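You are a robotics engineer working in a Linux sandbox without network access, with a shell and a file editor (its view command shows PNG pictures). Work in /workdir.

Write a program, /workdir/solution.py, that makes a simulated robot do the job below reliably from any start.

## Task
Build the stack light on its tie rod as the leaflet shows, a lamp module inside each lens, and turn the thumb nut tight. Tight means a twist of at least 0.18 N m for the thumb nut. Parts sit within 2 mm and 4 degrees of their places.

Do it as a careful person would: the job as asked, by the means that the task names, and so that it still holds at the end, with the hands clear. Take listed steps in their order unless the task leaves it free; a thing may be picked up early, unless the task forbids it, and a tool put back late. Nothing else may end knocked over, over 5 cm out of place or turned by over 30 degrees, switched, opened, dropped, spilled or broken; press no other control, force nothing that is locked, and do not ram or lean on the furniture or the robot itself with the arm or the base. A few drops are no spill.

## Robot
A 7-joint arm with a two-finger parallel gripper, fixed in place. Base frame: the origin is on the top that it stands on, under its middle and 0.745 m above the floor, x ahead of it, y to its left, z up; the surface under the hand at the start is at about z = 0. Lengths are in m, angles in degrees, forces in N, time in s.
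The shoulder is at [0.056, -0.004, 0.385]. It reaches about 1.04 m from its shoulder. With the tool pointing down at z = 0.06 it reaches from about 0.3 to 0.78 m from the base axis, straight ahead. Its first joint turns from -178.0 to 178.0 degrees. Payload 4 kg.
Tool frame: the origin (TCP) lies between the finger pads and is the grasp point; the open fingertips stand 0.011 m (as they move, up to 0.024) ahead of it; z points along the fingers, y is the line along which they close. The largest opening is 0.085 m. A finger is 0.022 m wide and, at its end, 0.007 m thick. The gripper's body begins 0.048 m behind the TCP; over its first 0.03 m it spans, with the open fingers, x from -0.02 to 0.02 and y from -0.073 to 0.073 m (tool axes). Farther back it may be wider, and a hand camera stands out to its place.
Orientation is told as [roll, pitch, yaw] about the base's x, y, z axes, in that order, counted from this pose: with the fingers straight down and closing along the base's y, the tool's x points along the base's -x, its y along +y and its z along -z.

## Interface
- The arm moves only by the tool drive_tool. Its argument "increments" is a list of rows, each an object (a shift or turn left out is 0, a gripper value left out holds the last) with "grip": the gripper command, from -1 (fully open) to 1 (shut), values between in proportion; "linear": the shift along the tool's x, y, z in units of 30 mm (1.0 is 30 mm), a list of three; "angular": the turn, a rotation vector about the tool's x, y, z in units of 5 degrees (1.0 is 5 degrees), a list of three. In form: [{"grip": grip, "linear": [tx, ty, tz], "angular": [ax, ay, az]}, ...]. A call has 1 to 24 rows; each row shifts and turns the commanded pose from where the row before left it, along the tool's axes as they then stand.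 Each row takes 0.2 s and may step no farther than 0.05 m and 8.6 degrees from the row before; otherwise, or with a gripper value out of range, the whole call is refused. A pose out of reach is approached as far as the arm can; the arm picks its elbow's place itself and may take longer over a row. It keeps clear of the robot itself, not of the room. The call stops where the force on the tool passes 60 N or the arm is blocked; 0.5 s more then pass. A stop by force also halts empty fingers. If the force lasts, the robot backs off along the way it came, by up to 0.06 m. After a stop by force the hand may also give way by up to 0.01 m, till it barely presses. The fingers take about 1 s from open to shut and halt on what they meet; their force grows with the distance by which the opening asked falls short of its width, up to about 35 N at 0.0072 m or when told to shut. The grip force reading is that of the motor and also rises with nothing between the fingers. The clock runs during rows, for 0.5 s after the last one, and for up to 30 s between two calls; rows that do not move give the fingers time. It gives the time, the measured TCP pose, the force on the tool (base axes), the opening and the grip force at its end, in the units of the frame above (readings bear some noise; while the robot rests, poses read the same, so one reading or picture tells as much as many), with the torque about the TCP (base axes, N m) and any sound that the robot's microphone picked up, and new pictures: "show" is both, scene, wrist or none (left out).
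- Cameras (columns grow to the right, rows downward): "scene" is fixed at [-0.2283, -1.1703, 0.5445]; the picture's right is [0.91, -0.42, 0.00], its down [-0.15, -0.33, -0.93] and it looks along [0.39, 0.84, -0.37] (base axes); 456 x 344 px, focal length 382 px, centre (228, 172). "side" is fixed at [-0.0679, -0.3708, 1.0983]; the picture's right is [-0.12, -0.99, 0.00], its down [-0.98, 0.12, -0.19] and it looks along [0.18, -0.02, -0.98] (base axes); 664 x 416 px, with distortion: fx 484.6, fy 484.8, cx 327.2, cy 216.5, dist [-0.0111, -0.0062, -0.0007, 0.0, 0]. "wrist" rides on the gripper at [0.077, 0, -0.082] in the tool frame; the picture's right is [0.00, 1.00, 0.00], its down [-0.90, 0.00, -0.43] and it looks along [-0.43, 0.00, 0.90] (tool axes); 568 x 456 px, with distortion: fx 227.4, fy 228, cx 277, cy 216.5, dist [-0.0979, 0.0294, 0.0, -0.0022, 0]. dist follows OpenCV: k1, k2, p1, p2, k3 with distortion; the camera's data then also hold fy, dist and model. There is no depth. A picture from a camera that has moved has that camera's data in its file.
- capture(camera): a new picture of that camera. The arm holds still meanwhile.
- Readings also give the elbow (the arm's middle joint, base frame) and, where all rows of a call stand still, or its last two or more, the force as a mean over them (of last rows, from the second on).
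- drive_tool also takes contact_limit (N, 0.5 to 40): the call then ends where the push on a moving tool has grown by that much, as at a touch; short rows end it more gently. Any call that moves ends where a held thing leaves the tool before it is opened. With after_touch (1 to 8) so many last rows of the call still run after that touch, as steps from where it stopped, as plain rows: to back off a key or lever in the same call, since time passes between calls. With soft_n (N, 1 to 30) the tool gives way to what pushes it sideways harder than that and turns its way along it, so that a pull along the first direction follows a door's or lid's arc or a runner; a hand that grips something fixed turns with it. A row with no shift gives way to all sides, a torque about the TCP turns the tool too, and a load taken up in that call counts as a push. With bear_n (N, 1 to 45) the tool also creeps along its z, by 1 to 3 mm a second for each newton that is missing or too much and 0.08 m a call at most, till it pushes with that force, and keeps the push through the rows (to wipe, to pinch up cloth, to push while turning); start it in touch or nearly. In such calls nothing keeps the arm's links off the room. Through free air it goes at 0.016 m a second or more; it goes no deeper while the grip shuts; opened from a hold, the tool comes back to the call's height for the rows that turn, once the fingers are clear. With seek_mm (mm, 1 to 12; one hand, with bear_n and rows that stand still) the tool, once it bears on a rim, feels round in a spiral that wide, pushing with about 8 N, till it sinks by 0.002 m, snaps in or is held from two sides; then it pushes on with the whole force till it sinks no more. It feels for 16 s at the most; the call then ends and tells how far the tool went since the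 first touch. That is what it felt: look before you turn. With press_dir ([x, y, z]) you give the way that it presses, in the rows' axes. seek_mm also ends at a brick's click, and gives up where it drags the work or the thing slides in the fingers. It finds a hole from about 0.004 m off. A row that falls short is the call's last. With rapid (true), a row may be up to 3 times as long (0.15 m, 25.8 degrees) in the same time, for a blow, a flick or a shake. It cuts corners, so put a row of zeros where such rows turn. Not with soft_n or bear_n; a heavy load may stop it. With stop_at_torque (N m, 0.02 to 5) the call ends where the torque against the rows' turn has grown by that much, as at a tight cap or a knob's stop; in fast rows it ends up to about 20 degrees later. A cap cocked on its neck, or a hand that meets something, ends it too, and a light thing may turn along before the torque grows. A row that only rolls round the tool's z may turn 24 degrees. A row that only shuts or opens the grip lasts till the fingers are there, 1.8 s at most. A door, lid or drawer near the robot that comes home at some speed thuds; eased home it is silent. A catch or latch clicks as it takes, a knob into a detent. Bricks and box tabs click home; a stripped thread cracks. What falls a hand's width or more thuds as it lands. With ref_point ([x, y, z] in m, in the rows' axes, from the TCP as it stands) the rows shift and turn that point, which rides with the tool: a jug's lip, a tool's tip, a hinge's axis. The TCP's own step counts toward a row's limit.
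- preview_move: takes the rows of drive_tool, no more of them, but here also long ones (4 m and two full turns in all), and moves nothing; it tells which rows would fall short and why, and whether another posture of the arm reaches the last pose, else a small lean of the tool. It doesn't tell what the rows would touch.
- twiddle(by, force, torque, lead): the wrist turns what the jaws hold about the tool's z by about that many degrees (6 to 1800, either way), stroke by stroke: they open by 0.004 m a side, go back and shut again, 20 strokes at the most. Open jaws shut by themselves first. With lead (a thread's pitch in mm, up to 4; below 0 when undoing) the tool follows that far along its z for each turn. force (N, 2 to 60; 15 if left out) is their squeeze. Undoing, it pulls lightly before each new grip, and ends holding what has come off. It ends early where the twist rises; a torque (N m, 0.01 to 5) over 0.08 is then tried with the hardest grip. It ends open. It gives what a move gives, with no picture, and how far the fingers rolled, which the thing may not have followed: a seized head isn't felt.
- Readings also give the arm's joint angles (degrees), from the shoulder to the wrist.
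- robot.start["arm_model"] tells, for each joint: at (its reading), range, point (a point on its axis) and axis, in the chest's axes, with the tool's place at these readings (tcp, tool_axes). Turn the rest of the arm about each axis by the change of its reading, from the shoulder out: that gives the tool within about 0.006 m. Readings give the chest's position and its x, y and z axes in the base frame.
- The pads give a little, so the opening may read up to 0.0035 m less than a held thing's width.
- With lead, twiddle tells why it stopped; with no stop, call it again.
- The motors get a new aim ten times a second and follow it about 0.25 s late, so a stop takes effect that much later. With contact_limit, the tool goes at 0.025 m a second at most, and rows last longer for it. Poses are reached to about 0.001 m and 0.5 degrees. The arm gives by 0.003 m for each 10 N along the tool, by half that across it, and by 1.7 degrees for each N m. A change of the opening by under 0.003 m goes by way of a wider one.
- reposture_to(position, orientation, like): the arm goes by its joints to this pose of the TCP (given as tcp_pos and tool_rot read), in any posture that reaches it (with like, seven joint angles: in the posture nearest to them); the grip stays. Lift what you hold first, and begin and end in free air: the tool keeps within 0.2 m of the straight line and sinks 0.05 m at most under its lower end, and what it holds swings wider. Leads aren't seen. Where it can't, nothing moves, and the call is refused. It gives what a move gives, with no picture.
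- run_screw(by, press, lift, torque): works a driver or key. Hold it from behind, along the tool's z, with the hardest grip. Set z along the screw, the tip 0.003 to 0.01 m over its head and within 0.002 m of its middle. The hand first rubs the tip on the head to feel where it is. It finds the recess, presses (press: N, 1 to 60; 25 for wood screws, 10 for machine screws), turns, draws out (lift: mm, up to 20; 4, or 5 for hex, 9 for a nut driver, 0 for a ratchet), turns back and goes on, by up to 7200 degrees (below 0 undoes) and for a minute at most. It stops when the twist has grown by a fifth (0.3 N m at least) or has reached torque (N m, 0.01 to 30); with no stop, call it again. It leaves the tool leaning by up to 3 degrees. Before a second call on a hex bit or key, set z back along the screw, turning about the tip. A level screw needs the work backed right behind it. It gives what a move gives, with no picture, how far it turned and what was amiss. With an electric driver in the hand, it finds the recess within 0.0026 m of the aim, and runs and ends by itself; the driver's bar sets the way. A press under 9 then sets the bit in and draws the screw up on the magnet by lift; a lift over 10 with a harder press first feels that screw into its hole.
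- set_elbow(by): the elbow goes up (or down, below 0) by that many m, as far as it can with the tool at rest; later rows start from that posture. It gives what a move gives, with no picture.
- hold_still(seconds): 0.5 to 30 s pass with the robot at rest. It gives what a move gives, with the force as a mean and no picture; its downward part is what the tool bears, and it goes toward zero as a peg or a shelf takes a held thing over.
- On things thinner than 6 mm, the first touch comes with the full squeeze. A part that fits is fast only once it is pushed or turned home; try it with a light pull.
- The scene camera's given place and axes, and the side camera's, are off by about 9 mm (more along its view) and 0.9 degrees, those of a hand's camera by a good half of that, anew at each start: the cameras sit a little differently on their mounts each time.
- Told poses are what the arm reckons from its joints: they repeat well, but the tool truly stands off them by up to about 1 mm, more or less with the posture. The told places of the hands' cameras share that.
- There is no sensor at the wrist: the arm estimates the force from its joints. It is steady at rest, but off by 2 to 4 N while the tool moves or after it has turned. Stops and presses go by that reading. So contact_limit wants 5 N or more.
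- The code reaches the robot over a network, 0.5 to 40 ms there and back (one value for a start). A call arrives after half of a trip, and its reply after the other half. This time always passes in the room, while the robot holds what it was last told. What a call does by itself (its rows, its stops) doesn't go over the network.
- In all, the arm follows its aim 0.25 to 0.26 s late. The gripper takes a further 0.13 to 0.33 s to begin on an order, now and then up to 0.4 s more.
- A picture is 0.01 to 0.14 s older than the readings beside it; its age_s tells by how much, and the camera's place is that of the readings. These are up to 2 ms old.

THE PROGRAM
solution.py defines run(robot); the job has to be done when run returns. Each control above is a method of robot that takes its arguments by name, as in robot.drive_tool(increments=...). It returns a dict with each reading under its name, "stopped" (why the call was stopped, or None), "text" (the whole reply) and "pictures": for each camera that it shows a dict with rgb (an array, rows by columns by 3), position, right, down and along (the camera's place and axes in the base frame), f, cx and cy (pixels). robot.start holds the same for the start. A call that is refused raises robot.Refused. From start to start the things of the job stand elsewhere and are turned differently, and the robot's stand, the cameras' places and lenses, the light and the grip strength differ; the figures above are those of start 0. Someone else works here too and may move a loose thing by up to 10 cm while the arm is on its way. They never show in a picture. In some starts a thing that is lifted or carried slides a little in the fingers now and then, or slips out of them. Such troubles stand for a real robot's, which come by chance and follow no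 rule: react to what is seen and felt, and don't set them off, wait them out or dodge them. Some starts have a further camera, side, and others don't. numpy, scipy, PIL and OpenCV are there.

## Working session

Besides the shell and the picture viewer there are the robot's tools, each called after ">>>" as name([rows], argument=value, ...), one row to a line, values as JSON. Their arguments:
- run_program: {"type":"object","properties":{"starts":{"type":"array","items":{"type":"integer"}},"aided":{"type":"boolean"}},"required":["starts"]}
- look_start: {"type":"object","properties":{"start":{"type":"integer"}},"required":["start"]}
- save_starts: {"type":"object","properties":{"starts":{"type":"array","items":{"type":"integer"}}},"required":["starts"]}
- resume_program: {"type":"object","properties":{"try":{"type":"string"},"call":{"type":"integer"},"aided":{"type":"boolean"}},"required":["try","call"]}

Start 0 reads:
t: 0.0
tcp_pos: [0.2817, -0.3393, 0.4743]
tool_rot: [0.0, 0.0, 0.0]
contact_force: [0.0, 0.0, 0.0]
torque: [0.0, 0.0, 0.0]
opening: 0.0853
gripper_force: 0.1
joint angles: [-42.6, 12.5, 18.9, 80.1, -4.0, 88.0, -118.8]
elbow: [0.125, -0.0669, 0.795]
chest position: [-0.0001, 0.0001, 0.3847]
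chest axes: [[1.0, 0.0004, 0.0], [-0.0004, 1.0, 0.0], [0.0, 0.0, 1.0]]
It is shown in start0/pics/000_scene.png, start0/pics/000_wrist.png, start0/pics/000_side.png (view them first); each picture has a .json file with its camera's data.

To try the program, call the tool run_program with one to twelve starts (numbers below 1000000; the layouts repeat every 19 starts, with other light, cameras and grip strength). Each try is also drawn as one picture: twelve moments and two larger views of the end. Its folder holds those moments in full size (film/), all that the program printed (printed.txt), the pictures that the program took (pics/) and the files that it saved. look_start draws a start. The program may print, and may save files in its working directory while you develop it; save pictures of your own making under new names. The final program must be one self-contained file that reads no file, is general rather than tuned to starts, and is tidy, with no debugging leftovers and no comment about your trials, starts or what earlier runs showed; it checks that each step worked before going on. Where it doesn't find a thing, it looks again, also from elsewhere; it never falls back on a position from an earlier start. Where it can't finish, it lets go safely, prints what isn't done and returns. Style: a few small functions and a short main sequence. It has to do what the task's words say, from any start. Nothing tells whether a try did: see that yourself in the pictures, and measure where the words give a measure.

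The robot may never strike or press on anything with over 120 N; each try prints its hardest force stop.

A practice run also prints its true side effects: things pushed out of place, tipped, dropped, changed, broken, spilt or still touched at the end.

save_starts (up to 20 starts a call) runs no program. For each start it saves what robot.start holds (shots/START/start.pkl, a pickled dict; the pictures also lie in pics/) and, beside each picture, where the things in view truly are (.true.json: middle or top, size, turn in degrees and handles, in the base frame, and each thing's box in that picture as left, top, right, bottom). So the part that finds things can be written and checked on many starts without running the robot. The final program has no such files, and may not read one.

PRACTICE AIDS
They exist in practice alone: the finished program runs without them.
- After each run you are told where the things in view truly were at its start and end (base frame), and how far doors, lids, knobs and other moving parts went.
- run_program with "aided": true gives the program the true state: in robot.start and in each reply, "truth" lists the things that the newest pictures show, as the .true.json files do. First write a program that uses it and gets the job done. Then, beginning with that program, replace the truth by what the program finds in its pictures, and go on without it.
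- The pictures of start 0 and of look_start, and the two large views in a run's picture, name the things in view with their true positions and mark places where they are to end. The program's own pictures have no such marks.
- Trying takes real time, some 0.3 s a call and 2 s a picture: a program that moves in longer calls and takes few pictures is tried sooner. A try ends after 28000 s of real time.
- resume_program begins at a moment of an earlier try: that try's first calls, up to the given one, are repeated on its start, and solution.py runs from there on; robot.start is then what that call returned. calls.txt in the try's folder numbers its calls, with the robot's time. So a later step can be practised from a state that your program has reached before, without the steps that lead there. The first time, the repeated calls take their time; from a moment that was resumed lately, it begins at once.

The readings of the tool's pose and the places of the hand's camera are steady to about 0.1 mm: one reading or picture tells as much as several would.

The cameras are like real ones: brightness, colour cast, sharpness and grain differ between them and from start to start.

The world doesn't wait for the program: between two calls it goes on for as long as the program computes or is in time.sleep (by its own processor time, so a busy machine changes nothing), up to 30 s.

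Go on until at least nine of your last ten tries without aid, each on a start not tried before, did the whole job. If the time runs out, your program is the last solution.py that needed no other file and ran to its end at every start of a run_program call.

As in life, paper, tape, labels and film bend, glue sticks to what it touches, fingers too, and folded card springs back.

```bash
cd /workdir; ls -laR . | head -50; cat start0/pics/*.json; nproc; free -g
```

```text
.:
total 16
drwxr-xr-x  4 agent agent 4096 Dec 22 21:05 .
drwxr-xr-x 22 root  root  4096 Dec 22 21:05 ..
drwxr-xr-x  2 agent agent 4096 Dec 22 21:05 pics
drwxr-xr-x  3 agent agent 4096 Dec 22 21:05 start0

./pics:
total 8
drwxr-xr-x 2 agent agent 4096 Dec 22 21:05 .
drwxr-xr-x 4 agent agent 4096 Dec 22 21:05 ..

./start0:
total 12
drwxr-xr-x 3 agent agent 4096 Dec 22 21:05 .
drwxr-xr-x 4 agent agent 4096 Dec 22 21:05 ..
drwxr-xr-x 2 agent agent 4096 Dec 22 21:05 pics

./start0/pics:
total 1024
drwxr-xr-x 2 agent agent   4096 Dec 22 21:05 .
drwxr-xr-x 3 agent agent   4096 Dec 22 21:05 ..
-rw-r--r-- 1 agent agent    199 Jan  1  1970 000_scene.json
-rw-r--r-- 1 agent agent 257243 Jan  1  1970 000_scene.png
-rw-r--r-- 1 agent agent    278 Jan  1  1970 000_side.json
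-rw-r--r-- 1 agent agent 401601 Jan  1  1970 000_side.png
-rw-r--r-- 1 agent agent    269 Jan  1  1970 000_wrist.json
-rw-r--r-- 1 agent agent 362845 Jan  1  1970 000_wrist.png
{"position": [-0.2283, -1.1703, 0.5445], "right": [0.908, -0.4189, 0.0], "down": [-0.1544, -0.3347, -0.9296], "along": [0.3894, 0.8441, -0.3686], "f": 381.6, "cx": 228.0, "cy": 172.0, "age_s": 0.099}{"position": [-0.0679, -0.3708, 1.0983], "right": [-0.1208, -0.9927, 0.0], "down": [-0.9754, 0.1187, -0.1858], "along": [0.1844, -0.0224, -0.9826], "f": 484.6, "cx": 327.2, "cy": 216.5, "fy": 484.8, "dist": [-0.0111, -0.0062, -0.0007, 0.0, 0], "model": "radial", "age_s": 0.086}{"position": [0.205, -0.3388, 0.5556], "right": [-0.0005, 1.0, -0.0009], "down": [0.9029, 0.0008, 0.43], "along": [0.43, -0.0005, -0.9029], "f": 227.4, "cx": 277.0, "cy": 216.5, "fy": 228.0, "dist": [-0.0979, 0.0294, 0.0, -0.0022, 0], "model": "radial", "age_s": 0.017}2
               total        used        free      shared  buff/cache   available
Mem:               3           0           3           0           0           3
Swap:              0           0           0
```

View /workdir/start0/pics/000_scene.png

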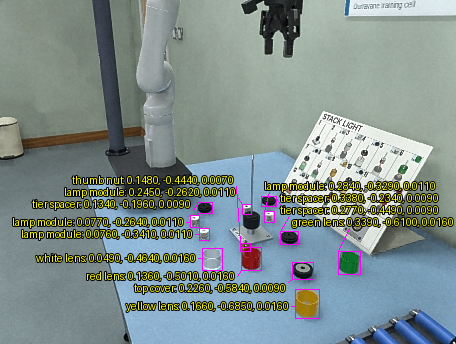

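View /workdir/start0/pics/000_wrist.png

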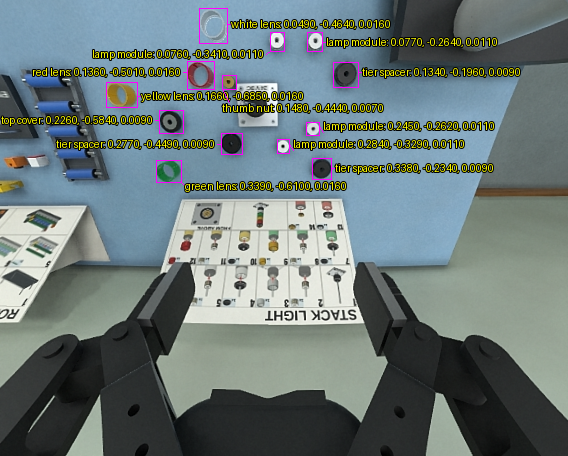

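View /workdir/start0/pics/000_side.png

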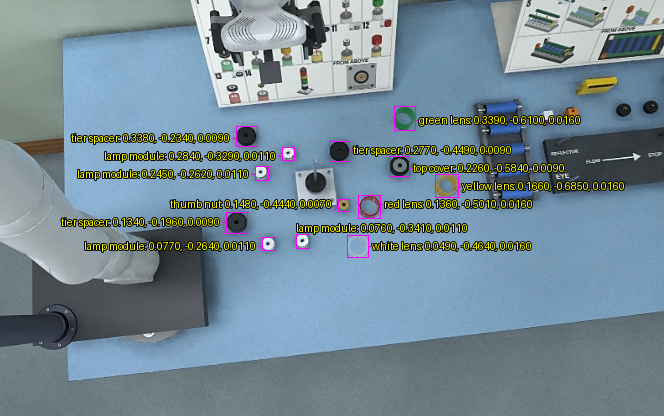

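>>> save_starts(starts=[0,1,2,3,4,5,6,7,8,9,10,11,12,13,14,15,16,17,18,19])

```text
shots/0: start.pkl, pics/000_scene.true.json, pics/000_wrist.true.json, pics/000_side.true.json
shots/1: start.pkl, pics/000_scene.true.json, pics/000_wrist.true.json, pics/000_side.true.json
shots/2: start.pkl, pics/000_scene.true.json, pics/000_wrist.true.json, pics/000_side.true.json
shots/3: start.pkl, pics/000_scene.true.json, pics/000_wrist.true.json, pics/000_side.true.json
shots/4: start.pkl, pics/000_scene.true.json, pics/000_wrist.true.json, pics/000_side.true.json
shots/5: start.pkl, pics/000_scene.true.json, pics/000_wrist.true.json, pics/000_side.true.json
shots/6: start.pkl, pics/000_scene.true.json, pics/000_wrist.true.json, pics/000_side.true.json
shots/7: start.pkl, pics/000_scene.true.json, pics/000_wrist.true.json, pics/000_side.true.json
shots/8: start.pkl, pics/000_scene.true.json, pics/000_wrist.true.json, pics/000_side.true.json
shots/9: start.pkl, pics/000_scene.true.json, pics/000_wrist.true.json, pics/000_side.true.json
shots/10: start.pkl, pics/000_scene.true.json, pics/000_wrist.true.json, pics/000_side.true.json
shots/11: start.pkl, pics/000_scene.true.json, pics/000_wrist.true.json, pics/000_side.true.json
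shots/12: start.pkl, pics/000_scene.true.json, pics/000_wrist.true.json, pics/000_side.true.json
shots/13: start.pkl, pics/000_scene.true.json, pics/000_wrist.true.json, pics/000_side.true.json
shots/14: start.pkl, pics/000_scene.true.json, pics/000_wrist.true.json, pics/000_side.true.json
shots/15: start.pkl, pics/000_scene.true.json, pics/000_wrist.true.json, pics/000_side.true.json
shots/16: start.pkl, pics/000_scene.true.json, pics/000_wrist.true.json, pics/000_side.true.json
shots/17: start.pkl, pics/000_scene.true.json, pics/000_wrist.true.json, pics/000_side.true.json
shots/18: start.pkl, pics/000_scene.true.json, pics/000_wrist.true.json, pics/000_side.true.json
shots/19: start.pkl, pics/000_scene.true.json, pics/000_wrist.true.json, pics/000_side.true.json
```

```bash
cd /workdir; ls shots/0 shots/0/pics; cat shots/0/pics/000_wrist.true.json; python3 -c "
import pickle
s=pickle.load(open('shots/0/start.pkl','rb'))
for k,v in s.items():
    if k=='pictures':
        for c,p in v.items(): print(c,{a:(b if a!='rgb' else b.shape) for a,b in p.items()})
    else: print(k,repr(v))
"; python3 -c "import cv2,scipy,numpy,sys;print(cv2.__version__,scipy.__version__,numpy.__version__,sys.version)"; pip list 2>/dev/null
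```

```text
shots/0:
pics
start.pkl

shots/0/pics:
000_scene.json
000_scene.png
000_scene.true.json
000_side.json
000_side.png
000_side.true.json
000_wrist.json
000_wrist.png
000_wrist.true.json
{"time_s": 0.0, "things": [{"name": "lamp module", "centre": [0.245, -0.262, 0.011], "size": [0.027, 0.027, 0.021], "yaw": 162.0, "tilt": 0, "foot_top_z": [0.0, 0.021], "box": [306, 122, 319, 135]}, {"name": "white lens", "centre": [0.049, -0.464, 0.016], "size": [0.046, 0.046, 0.032], "yaw": -137.0, "tilt": 0, "foot_top_z": [0.0, 0.032], "box": [199, 8, 227, 43]}, {"name": "tier spacer", "centre": [0.338, -0.234, 0.009], "size": [0.047, 0.047, 0.018], "yaw": -89.0, "tilt": 0, "foot_top_z": [0.0, 0.018], "box": [312, 158, 331, 179]}, {"name": "lamp module", "centre": [0.076, -0.341, 0.011], "size": [0.027, 0.027, 0.021], "yaw": -153.0, "tilt": 0, "foot_top_z": [0.0, 0.021], "box": [270, 32, 284, 51]}, {"name": "green lens", "centre": [0.339, -0.61, 0.016], "size": [0.046, 0.046, 0.032], "yaw": -151.0, "tilt": 0, "foot_top_z": [0.0, 0.032], "box": [156, 160, 181, 182]}, {"name": "tier spacer", "centre": [0.134, -0.196, 0.009], "size": [0.047, 0.047, 0.018], "yaw": -140.0, "tilt": 0, "foot_top_z": [0.0, 0.018], "box": [333, 62, 358, 87]}, {"name": "lamp module", "centre": [0.077, -0.264, 0.011], "size": [0.027, 0.027, 0.021], "yaw": -140.0, "tilt": 0, "foot_top_z": [0.0, 0.021], "box": [307, 32, 322, 51]}, {"name": "yellow lens", "centre": [0.166, -0.685, 0.016], "size": [0.046, 0.046, 0.032], "yaw": 16.0, "tilt": 0, "foot_top_z": [0.0, 0.032], "box": [106, 82, 137, 107]}, {"name": "tier spacer", "centre": [0.277, -0.449, 0.009], "size": [0.047, 0.047, 0.018], "yaw": 136.0, "tilt": 0, "foot_top_z": [0.0, 0.018], "box": [221, 133, 242, 154]}, {"name": "lamp module", "centre": [0.284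, -0.329, 0.011], "size": [0.027, 0.027, 0.021], "yaw": -23.0, "tilt": 0, "foot_top_z": [0.0, 0.021], "box": [277, 139, 289, 153]}, {"name": "red lens", "centre": [0.136, -0.501, 0.016], "size": [0.046, 0.046, 0.032], "yaw": 39.0, "tilt": 0, "foot_top_z": [0.0, 0.032], "box": [187, 61, 214, 89]}, {"name": "top cover", "centre": [0.226, -0.584, 0.009], "size": [0.047, 0.047, 0.017], "yaw": -79.0, "tilt": 0, "foot_top_z": [0.0, 0.017], "box": [159, 110, 183, 133]}, {"name": "thumb nut", "centre": [0.148, -0.444, 0.007], "size": [0.026, 0.026, 0.014], "yaw": 84.0, "tilt": 0, "foot_top_z": [0.0, 0.014], "box": [222, 75, 236, 89]}]}stopped None
text 't: 0.0\ntcp_pos: [0.2817, -0.3393, 0.4743]\ntool_rot: [0.0, 0.0, 0.0]\ncontact_force: [0.0, 0.0, 0.0]\ntorque: [0.0, 0.0, 0.0]\nopening: 0.0853\ngripper_force: 0.1\njoint angles: [-42.6, 12.5, 18.9, 80.1, -4.0, 88.0, -118.8]\nelbow: [0.125, -0.0669, 0.795]\nchest position: [-0.0001, 0.0001, 0.3847]\nchest axes: [[1.0, 0.0004, 0.0], [-0.0004, 1.0, 0.0], [0.0, 0.0, 1.0]]'
t 0.0
tcp_pos [0.2817, -0.3393, 0.4743]
tool_rot [0.0, 0.0, 0.0]
contact_force [0.0, 0.0, 0.0]
torque [0.0, 0.0, 0.0]
opening 0.0853
gripper_force 0.1
joint angles [-42.6, 12.5, 18.9, 80.1, -4.0, 88.0, -118.8]
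elbow [0.125, -0.0669, 0.795]
chest position [-0.0001, 0.0001, 0.3847]
chest axes [[1.0, 0.0004, 0.0], [-0.0004, 1.0, 0.0], [0.0, 0.0, 1.0]]
scene {'position': array([-0.2283, -1.1703,  0.5445]), 'right': array([ 0.908 , -0.4189,  0.    ]), 'down': array([-0.1544, -0.3347, -0.9296]), 'along': array([ 0.3894,  0.8441, -0.3686]), 'f': 381.6, 'cx': 228.0, 'cy': 172.0, 'age_s': 0.099, 'rgb': (344, 456, 3)}
wrist {'position': array([ 0.205 , -0.3388,  0.5556]), 'right': array([-5.e-04,  1.e+00, -9.e-04]), 'down': array([9.029e-01, 8.000e-04, 4.300e-01]), 'along': array([ 4.300e-01, -5.000e-04, -9.029e-01]), 'f': 227.4, 'cx': 277.0, 'cy': 216.5, 'fy': 228.0, 'dist': array([-0.0979,  0.0294,  0.    , -0.0022,  0.    ]), 'model': 'radial', 'age_s': 0.017, 'rgb': (456, 568, 3)}
side {'position': array([-0.0679, -0.3708,  1.0983]), 'right': array([-0.1208, -0.9927,  0.    ]), 'down': array([-0.9754,  0.1187, -0.1858]), 'along': array([ 0.1844, -0.0224, -0.9826]), 'f': 484.6, 'cx': 327.2, 'cy': 216.5, 'fy': 484.8, 'dist': array([-0.0111, -0.0062, -0.0007,  0.    ,  0.    ]), 'model': 'radial', 'age_s': 0.086, 'rgb': (416, 664, 3)}
arm_model {'at': [-42.59, 12.52, 18.93, 80.14, -4.02, 88.01, -118.77], 'range': [[-175.0, 175.0], [-126.0, 126.0], [-175.0, 175.0], [2.0, 145.0], [-175.0, 175.0], [-117.0, 117.0], [-175.0, 175.0]], 'point': [[0.06, 0.0, -0.1283], [0.0564, -0.004, 0.0], [0.0856, -0.0395, 0.2054], [0.1248, -0.0673, 0.4103], [0.2306, -0.2468, 0.4026], [0.2817, -0.3395, 0.399], [0.2818, -0.3395, 0.2315]], 'axis': [[0.0, 0.0, 1.0], [0.6767, 0.7363, 0.0], [-0.1596, 0.1467, -0.9762], [0.8733, 0.4821, -0.0703], [-0.4809, 0.8761, 0.0348], [0.8766, 0.4812, -0.0002], [0.0002, 0.0001, 1.0]], 'slides': [False, False, False, False, False, False, False], 'tcp': [0.2817, -0.3395, 0.0895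], 'tool_axes': [[-1.0, 0.0001, 0.0002], [0.0001, 1.0, -0.0001], [-0.0002, -0.0001, -1.0]]}
4.12.0 1.16.1 2.3.5 3.13.15 (main, Aug  5 2026, 12:25:43) [GCC 15.3.0]
```

```bash
cd /workdir; python3 -c "
import pickle,json,numpy as np,cv2
ims=[]
for i in range(20):
    s=pickle.load(open(f'shots/{i}/start.pkl','rb'))
    w=s['pictures']['wrist']
    print(i,s['tcp_pos'],s['tool_rot'],list(s['pictures']),w['rgb'].shape,w['f'],w['cx'],w['cy'],w.get('dist'),np.round(np.array(w['position'])-s['tcp_pos'],4), s.get('chest_position'))
    ims.append(cv2.resize(w['rgb'],(568,456)))
for k in range(2):
    g=np.vstack([np.hstack(ims[k*9+r*3:k*9+r*3+3]) for r in range(3)])
    cv2.imwrite(f'pics/w{k}.png',g[...,::-1])
"
```

```text
0 [0.2817, -0.3393, 0.4743] [0.0, 0.0, 0.0] ['scene', 'wrist', 'side'] (456, 568, 3) 227.4 277.0 216.5 [-0.0979  0.0294  0.     -0.0022  0.    ] [-0.0767  0.0005  0.0813] None
1 [0.4168, 0.1948, 0.4831] [0.1, -0.1, 0.0] ['scene', 'wrist', 'side'] (456, 568, 3) 227.4 277.0 216.5 [-0.0979  0.0294  0.     -0.0022  0.    ] [-0.0763  0.0001  0.081 ] None
2 [0.2462, -0.2842, 0.4974] [0.0, 0.0, 0.0] ['scene', 'wrist', 'side'] (456, 568, 3) 227.4 277.0 216.5 [-0.0979  0.0294  0.     -0.0022  0.    ] [-0.0766 -0.0009  0.081 ] None
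3 [0.2789, -0.2513, 0.4761] [0.0, 0.1, 0.0] ['scene', 'wrist', 'side'] (456, 568, 3) 227.4 277.0 216.5 [-0.0979  0.0294  0.     -0.0022  0.    ] [-0.0762  0.0005  0.0817] None
4 [0.1974, 0.3803, 0.4826] [0.0, 0.0, 0.0] ['scene', 'wrist', 'side'] (456, 568, 3) 227.4 277.0 216.5 [-0.0979  0.0294  0.     -0.0022  0.    ] [-0.0764 -0.0005  0.0808] None
5 [0.0486, -0.4574, 0.4253] [0.0, 0.0, 0.0] ['scene', 'wrist', 'side'] (456, 568, 3) 227.4 277.0 216.5 [-0.0979  0.0294  0.     -0.0022  0.    ] [-0.0766 -0.0004  0.0809] None
6 [0.5122, 0.1799, 0.4499] [0.0, 0.0, 0.0] ['scene', 'wrist', 'side'] (456, 568, 3) 227.4 277.0 216.5 [-0.0979  0.0294  0.     -0.0022  0.    ] [-0.0775  0.0002  0.0814] None
7 [0.4676, 0.276, 0.4038] [0.0, 0.0, -0.1] ['scene', 'wrist', 'side'] (456, 568, 3) 227.4 277.0 216.5 [-0.0979  0.0294  0.     -0.0022  0.    ] [-0.0771  0.0005  0.0813] None
8 [0.3362, 0.1684, 0.4959] [0.0, 0.0, 0.0] ['scene', 'wrist', 'side'] (456, 568, 3) 227.4 277.0 216.5 [-0.0979  0.0294  0.     -0.0022  0.    ] [-0.0777  0.0004  0.0809] None
9 [0.4522, -0.0841, 0.4575] [0.0, -0.1, -0.1] ['scene', 'wrist', 'side'] (456, 568, 3) 227.4 277.0 216.5 [-0.0979  0.0294  0.     -0.0022  0.    ] [-0.0779 -0.0003  0.0815] None
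10 [0.4818, 0.0812, 0.408] [0.1, -0.1, 0.2] ['scene', 'wrist', 'side'] (456, 568, 3) 227.4 277.0 216.5 [-0.0979  0.0294  0.     -0.0022  0.    ] [-0.0772  0.0002  0.0811] None
11 [-0.035, -0.3745, 0.4684] [0.0, 0.0, 0.0] ['scene', 'wrist', 'side'] (456, 568, 3) 227.4 277.0 216.5 [-0.0979  0.0294  0.     -0.0022  0.    ] [-0.0765 -0.0006  0.0813] None
12 [0.268, 0.3742, 0.4368] [0.0, -0.1, 0.0] ['scene', 'wrist', 'side'] (456, 568, 3) 227.4 277.0 216.5 [-0.0979  0.0294  0.     -0.0022  0.    ] [-0.0766 -0.0002  0.0812] None
13 [0.4562, -0.0868, 0.433] [0.0, -0.1, 0.0] ['scene', 'wrist', 'side'] (456, 568, 3) 227.4 277.0 216.5 [-0.0979  0.0294  0.     -0.0022  0.    ] [-0.0779 -0.0005  0.0811] None
14 [0.4019, 0.191, 0.4726] [0.0, 0.1, -0.1] ['scene', 'wrist', 'side'] (456, 568, 3) 227.4 277.0 216.5 [-0.0979  0.0294  0.     -0.0022  0.    ] [-0.0773 -0.0004  0.0812] None
15 [0.4608, -0.0359, 0.4306] [0.0, -0.1, -0.1] ['scene', 'wrist', 'side'] (456, 568, 3) 227.4 277.0 216.5 [-0.0979  0.0294  0.     -0.0022  0.    ] [-0.077  -0.0004  0.081 ] None
16 [0.2185, -0.4044, 0.402] [0.1, 0.0, 0.0] ['scene', 'wrist', 'side'] (456, 568, 3) 227.4 277.0 216.5 [-0.0979  0.0294  0.     -0.0022  0.    ] [-0.0776 -0.0004  0.0814] None
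17 [0.1608, 0.4324, 0.4397] [0.0, 0.0, 0.0] ['scene', 'wrist', 'side'] (456, 568, 3) 227.4 277.0 216.5 [-0.0979  0.0294  0.     -0.0022  0.    ] [-0.0777 -0.0003  0.0811] None
18 [0.2126, -0.3107, 0.5048] [0.0, 0.0, 0.0] ['scene', 'wrist', 'side'] (456, 568, 3) 227.4 277.0 216.5 [-0.0979  0.0294  0.     -0.0022  0.    ] [-0.0778  0.      0.0812] None
19 [0.2821, -0.3631, 0.4442] [0.0, 0.0, 0.0] ['scene', 'wrist', 'side'] (456, 568, 3) 227.4 277.0 216.5 [-0.0979  0.0294  0.     -0.0022  0.    ] [-0.0771  0.0005  0.0813] None
```

View /workdir/pics/w0.png

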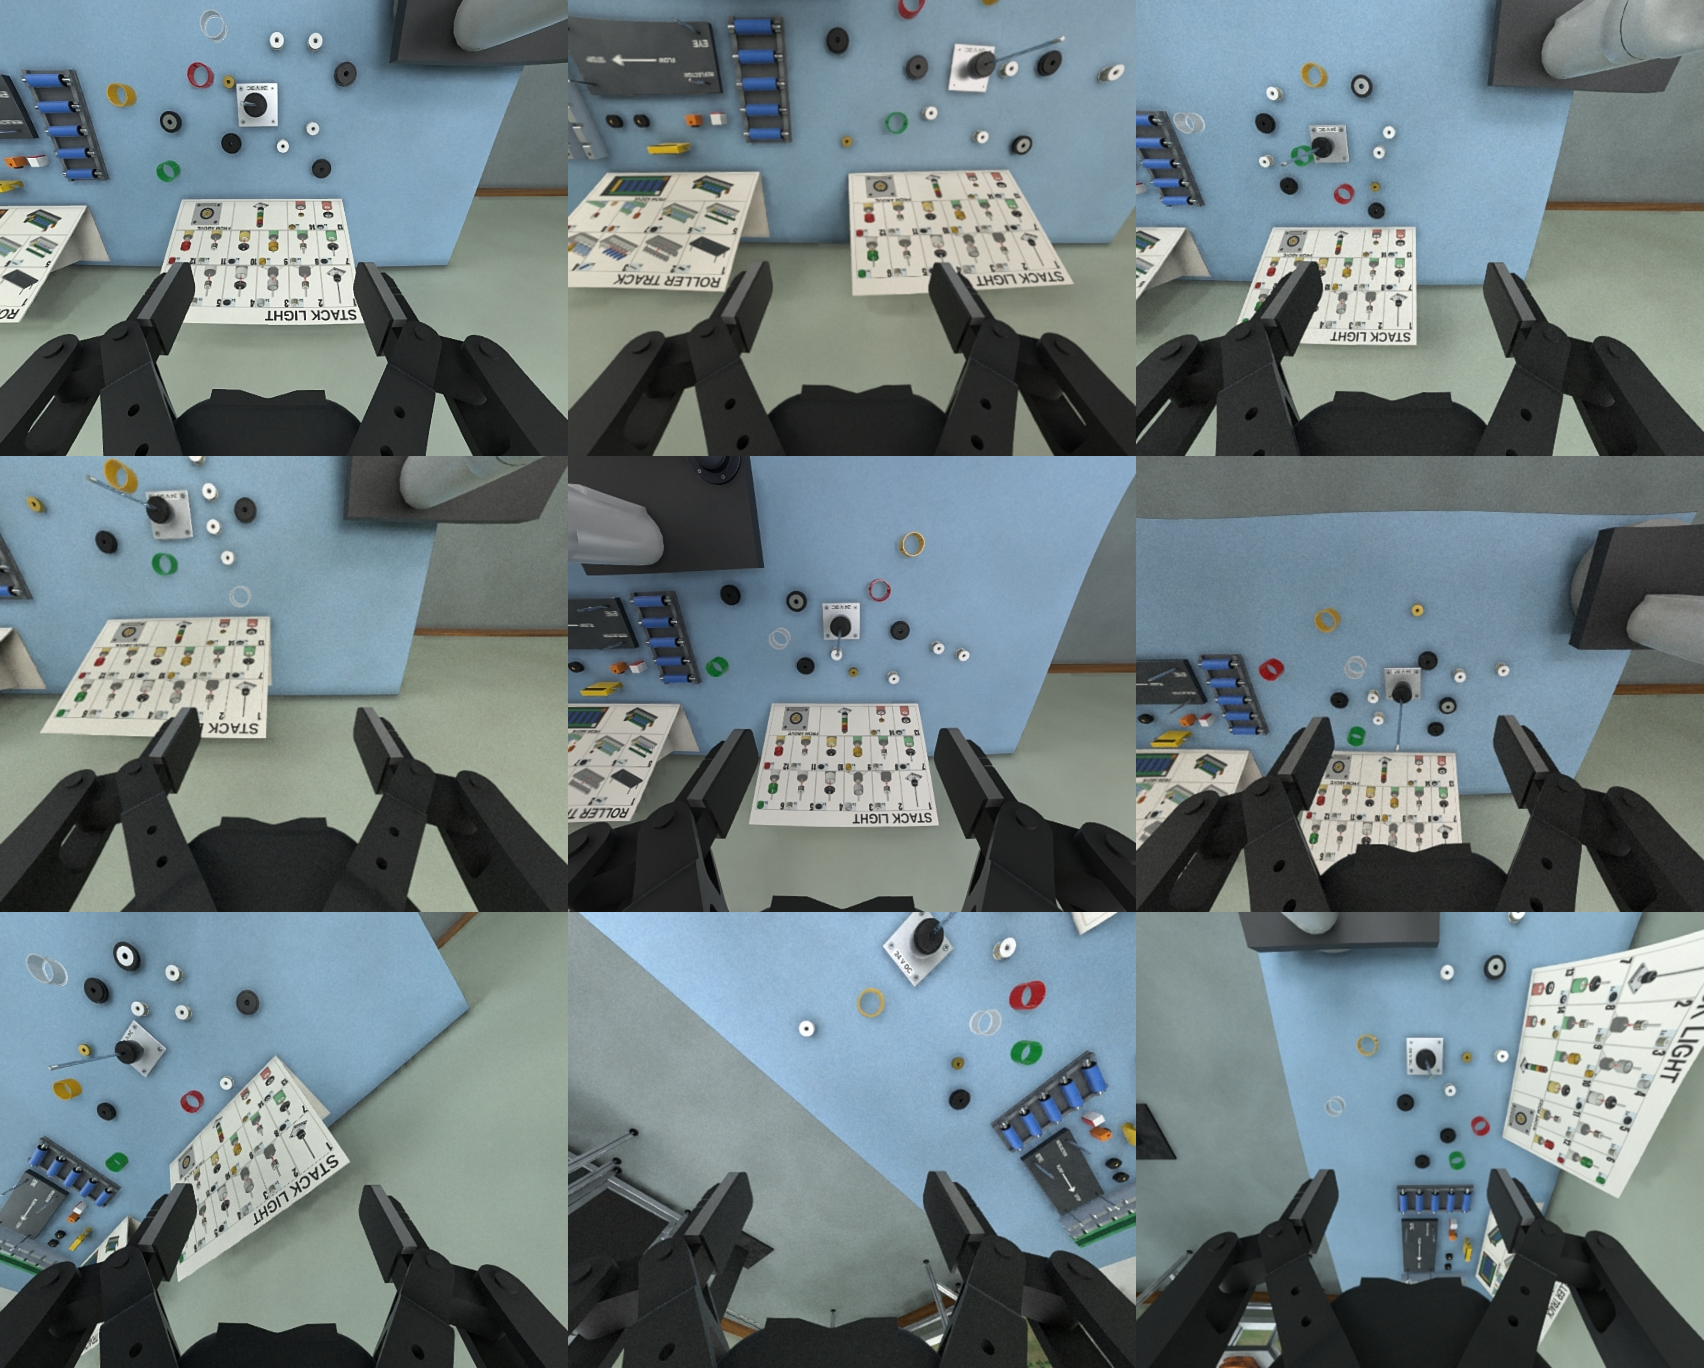

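View /workdir/pics/w1.png

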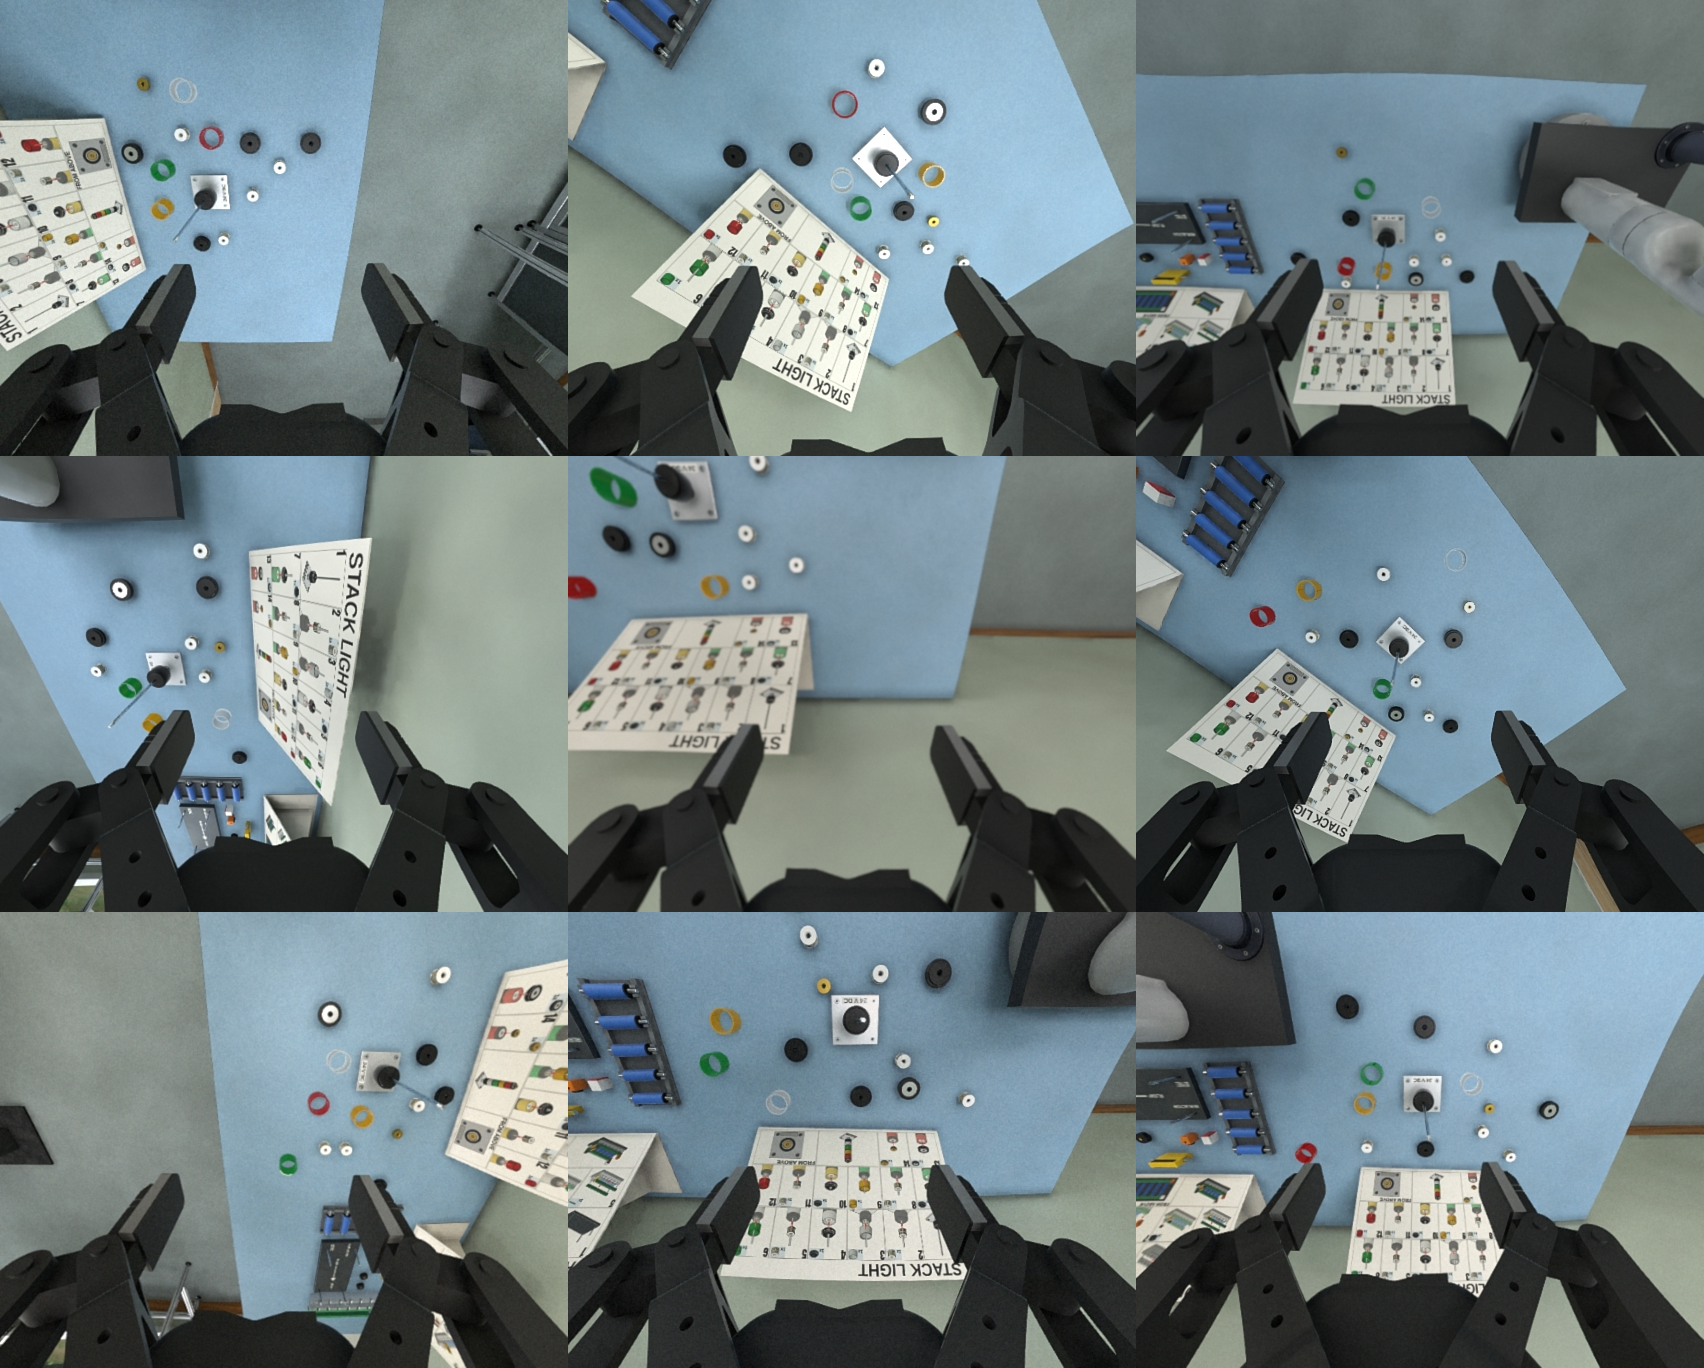

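```bash
cd /workdir; python3 -c "
import pickle,json,numpy as np,cv2
for i in range(20):
    s=pickle.load(open(f'shots/{i}/start.pkl','rb'))
    th={}
    for c in s['pictures']:
        for t in json.load(open(f'shots/{i}/pics/000_{c}.true.json'))['things']:
            th[(t['name'],tuple(t['centre']))]=t
    P=np.array([k[1] for k in th])
    r=np.hypot(P[:,0],P[:,1])
    D=np.linalg.norm(P[:,None,:2]-P[None,:,:2],axis=2)+np.eye(len(P))
    R=np.array([t['size'][0]/2 for t in th.values()])
    G=D-R[:,None]-R[None]
    print(i,len(th),'mean',P.mean(0).round(3),'r',r.min().round(3),r.max().round(3),'mingap',G.min().round(3),set(t['tilt'] for t in th.values()), set(k[0] for k in th)-{'lamp module','tier spacer','top cover','thumb nut','red lens','green lens','white lens','yellow lens'}, set((k[0],tuple(t['size']),tuple(t['foot_top_z'])) for k,t in th.items()) if i<2 else '', [ (c,p['rgb'].shape[:2],p['position'].round(2).tolist()) for c,p in s['pictures'].items() if c!='wrist'])
ims=[]
for i in range(1,13):
    s=pickle.load(open(f'shots/{i}/start.pkl','rb'))
    ims.append(cv2.resize(s['pictures']['scene']['rgb'],(456,344)))
g=np.vstack([np.hstack(ims[r*4:r*4+4]) for r in range(3)])
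cv2.imwrite('pics/sc.png',g[...,::-1])
"
```

```text
0 13 mean [ 0.192 -0.413  0.012] r 0.237 0.705 mingap 0.022 {0} set() {('red lens', (0.046, 0.046, 0.032), (0.0, 0.032)), ('thumb nut', (0.026, 0.026, 0.014), (0.0, 0.014)), ('yellow lens', (0.046, 0.046, 0.032), (0.0, 0.032)), ('green lens', (0.046, 0.046, 0.032), (0.0, 0.032)), ('white lens', (0.046, 0.046, 0.032), (0.0, 0.032)), ('lamp module', (0.027, 0.027, 0.021), (0.0, 0.021)), ('top cover', (0.047, 0.047, 0.017), (0.0, 0.017)), ('tier spacer', (0.047, 0.047, 0.018), (0.0, 0.018))} [('scene', (344, 456), [-0.23, -1.17, 0.54]), ('side', (416, 664), [-0.07, -0.37, 1.1])]
1 13 mean [0.258 0.44  0.012] r 0.269 0.817 mingap 0.044 {0} set() {('red lens', (0.046, 0.046, 0.032), (0.0, 0.032)), ('thumb nut', (0.026, 0.026, 0.014), (0.0, 0.014)), ('yellow lens', (0.046, 0.046, 0.032), (0.0, 0.032)), ('green lens', (0.046, 0.046, 0.032), (0.0, 0.032)), ('white lens', (0.046, 0.046, 0.032), (0.0, 0.032)), ('lamp module', (0.027, 0.027, 0.021), (0.0, 0.021)), ('top cover', (0.047, 0.047, 0.017), (0.0, 0.017)), ('tier spacer', (0.047, 0.047, 0.018), (0.0, 0.018))} [('scene', (344, 456), [-0.16, 1.17, 0.59]), ('side', (416, 664), [-0.01, 0.53, 1.09])]
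2 13 mean [ 0.252 -0.514  0.012] r 0.401 0.844 mingap 0.027 {0} set()  [('scene', (344, 456), [-0.3, 0.09, 0.59]), ('side', (416, 664), [0.02, -0.46, 1.12])]
3 13 mean [ 0.066 -0.493  0.012] r 0.335 0.774 mingap 0.036 {0} set()  [('scene', (344, 456), [-0.37, -1.26, 0.44]), ('side', (416, 664), [-0.19, -0.74, 1.07])]
4 13 mean [0.279 0.377 0.012] r 0.206 0.753 mingap 0.041 {0} set()  [('scene', (344, 456), [0.04, 1.14, 0.58]), ('side', (416, 664), [0.51, 0.41, 1.09])]
5 13 mean [ 0.244 -0.512  0.012] r 0.317 0.831 mingap 0.038 {0} set()  [('scene', (344, 456), [-0.29, -1.16, 0.45]), ('side', (416, 664), [0.02, -0.76, 1.04])]
6 14 mean [ 0.49  -0.117  0.02 ] r 0.327 0.825 mingap -0.071 {0} {'stack light leaflet'}  [('scene', (344, 456), [0.74, -0.96, 0.48]), ('side', (416, 664), [0.28, -0.37, 1.07])]
7 13 mean [0.308 0.45  0.012] r 0.268 0.796 mingap 0.04 {0} set()  [('scene', (344, 456), [1.58, 0.52, 0.63]), ('side', (416, 664), [0.38, 0.59, 1.13])]
8 13 mean [0.384 0.245 0.012] r 0.287 0.698 mingap 0.039 {0} set()  [('scene', (344, 456), [1.14, -0.17, 0.45]), ('side', (416, 664), [0.14, 0.42, 1.08])]
9 13 mean [ 0.497 -0.244  0.012] r 0.436 0.767 mingap 0.029 {0} set()  [('scene', (344, 456), [1.5, 0.55, 0.57]), ('side', (416, 664), [0.75, -0.0, 1.11])]
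10 14 mean [0.574 0.147 0.02 ] r 0.366 0.85 mingap -0.048 {0} {'stack light leaflet'}  [('scene', (344, 456), [0.78, 1.04, 0.63]), ('side', (416, 664), [0.21, 0.46, 1.11])]
11 13 mean [ 0.246 -0.436  0.012] r 0.347 0.767 mingap 0.029 {0} set()  [('scene', (344, 456), [-0.18, -1.17, 0.53]), ('side', (416, 664), [-0.01, -0.45, 1.08])]
12 14 mean [0.434 0.14  0.02 ] r 0.244 0.779 mingap -0.046 {0} {'stack light leaflet'}  [('scene', (344, 456), [1.26, -0.32, 0.54]), ('side', (416, 664), [0.46, 0.11, 1.18])]
13 13 mean [ 0.266 -0.425  0.012] r 0.32 0.795 mingap 0.04 {0} set()  [('scene', (344, 456), [0.07, -1.21, 0.56]), ('side', (416, 664), [-0.02, -0.53, 1.1])]
14 13 mean [0.524 0.131 0.012] r 0.366 0.824 mingap 0.04 {0} set()  [('scene', (344, 456), [0.88, 0.92, 0.63]), ('side', (416, 664), [0.49, 0.49, 1.13])]
15 13 mean [0.564 0.188 0.012] r 0.377 0.847 mingap 0.027 {0} set()  [('scene', (344, 456), [1.33, -0.05, 0.59]), ('side', (416, 664), [0.65, -0.2, 1.05])]
16 14 mean [ 0.187 -0.413  0.02 ] r 0.244 0.709 mingap -0.055 {0} {'stack light leaflet'}  [('scene', (344, 456), [-0.41, -1.46, 0.68]), ('side', (416, 664), [-0.07, -0.39, 1.13])]
17 13 mean [0.266 0.489 0.012] r 0.314 0.836 mingap 0.027 {0} set()  [('scene', (344, 456), [-0.19, 1.29, 0.5]), ('side', (416, 664), [0.26, 0.69, 1.52])]
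18 13 mean [ 0.219 -0.438  0.012] r 0.304 0.723 mingap 0.036 {0} set()  [('scene', (344, 456), [-0.08, -1.23, 0.59]), ('side', (416, 664), [-0.08, -0.5, 1.11])]
19 14 mean [ 0.215 -0.411  0.02 ] r 0.237 0.705 mingap -0.001 {0} {'stack light leaflet'}  [('scene', (344, 456), [-0.48, -1.01, 0.5]), ('side', (416, 664), [-0.07, -0.45, 1.1])]
```

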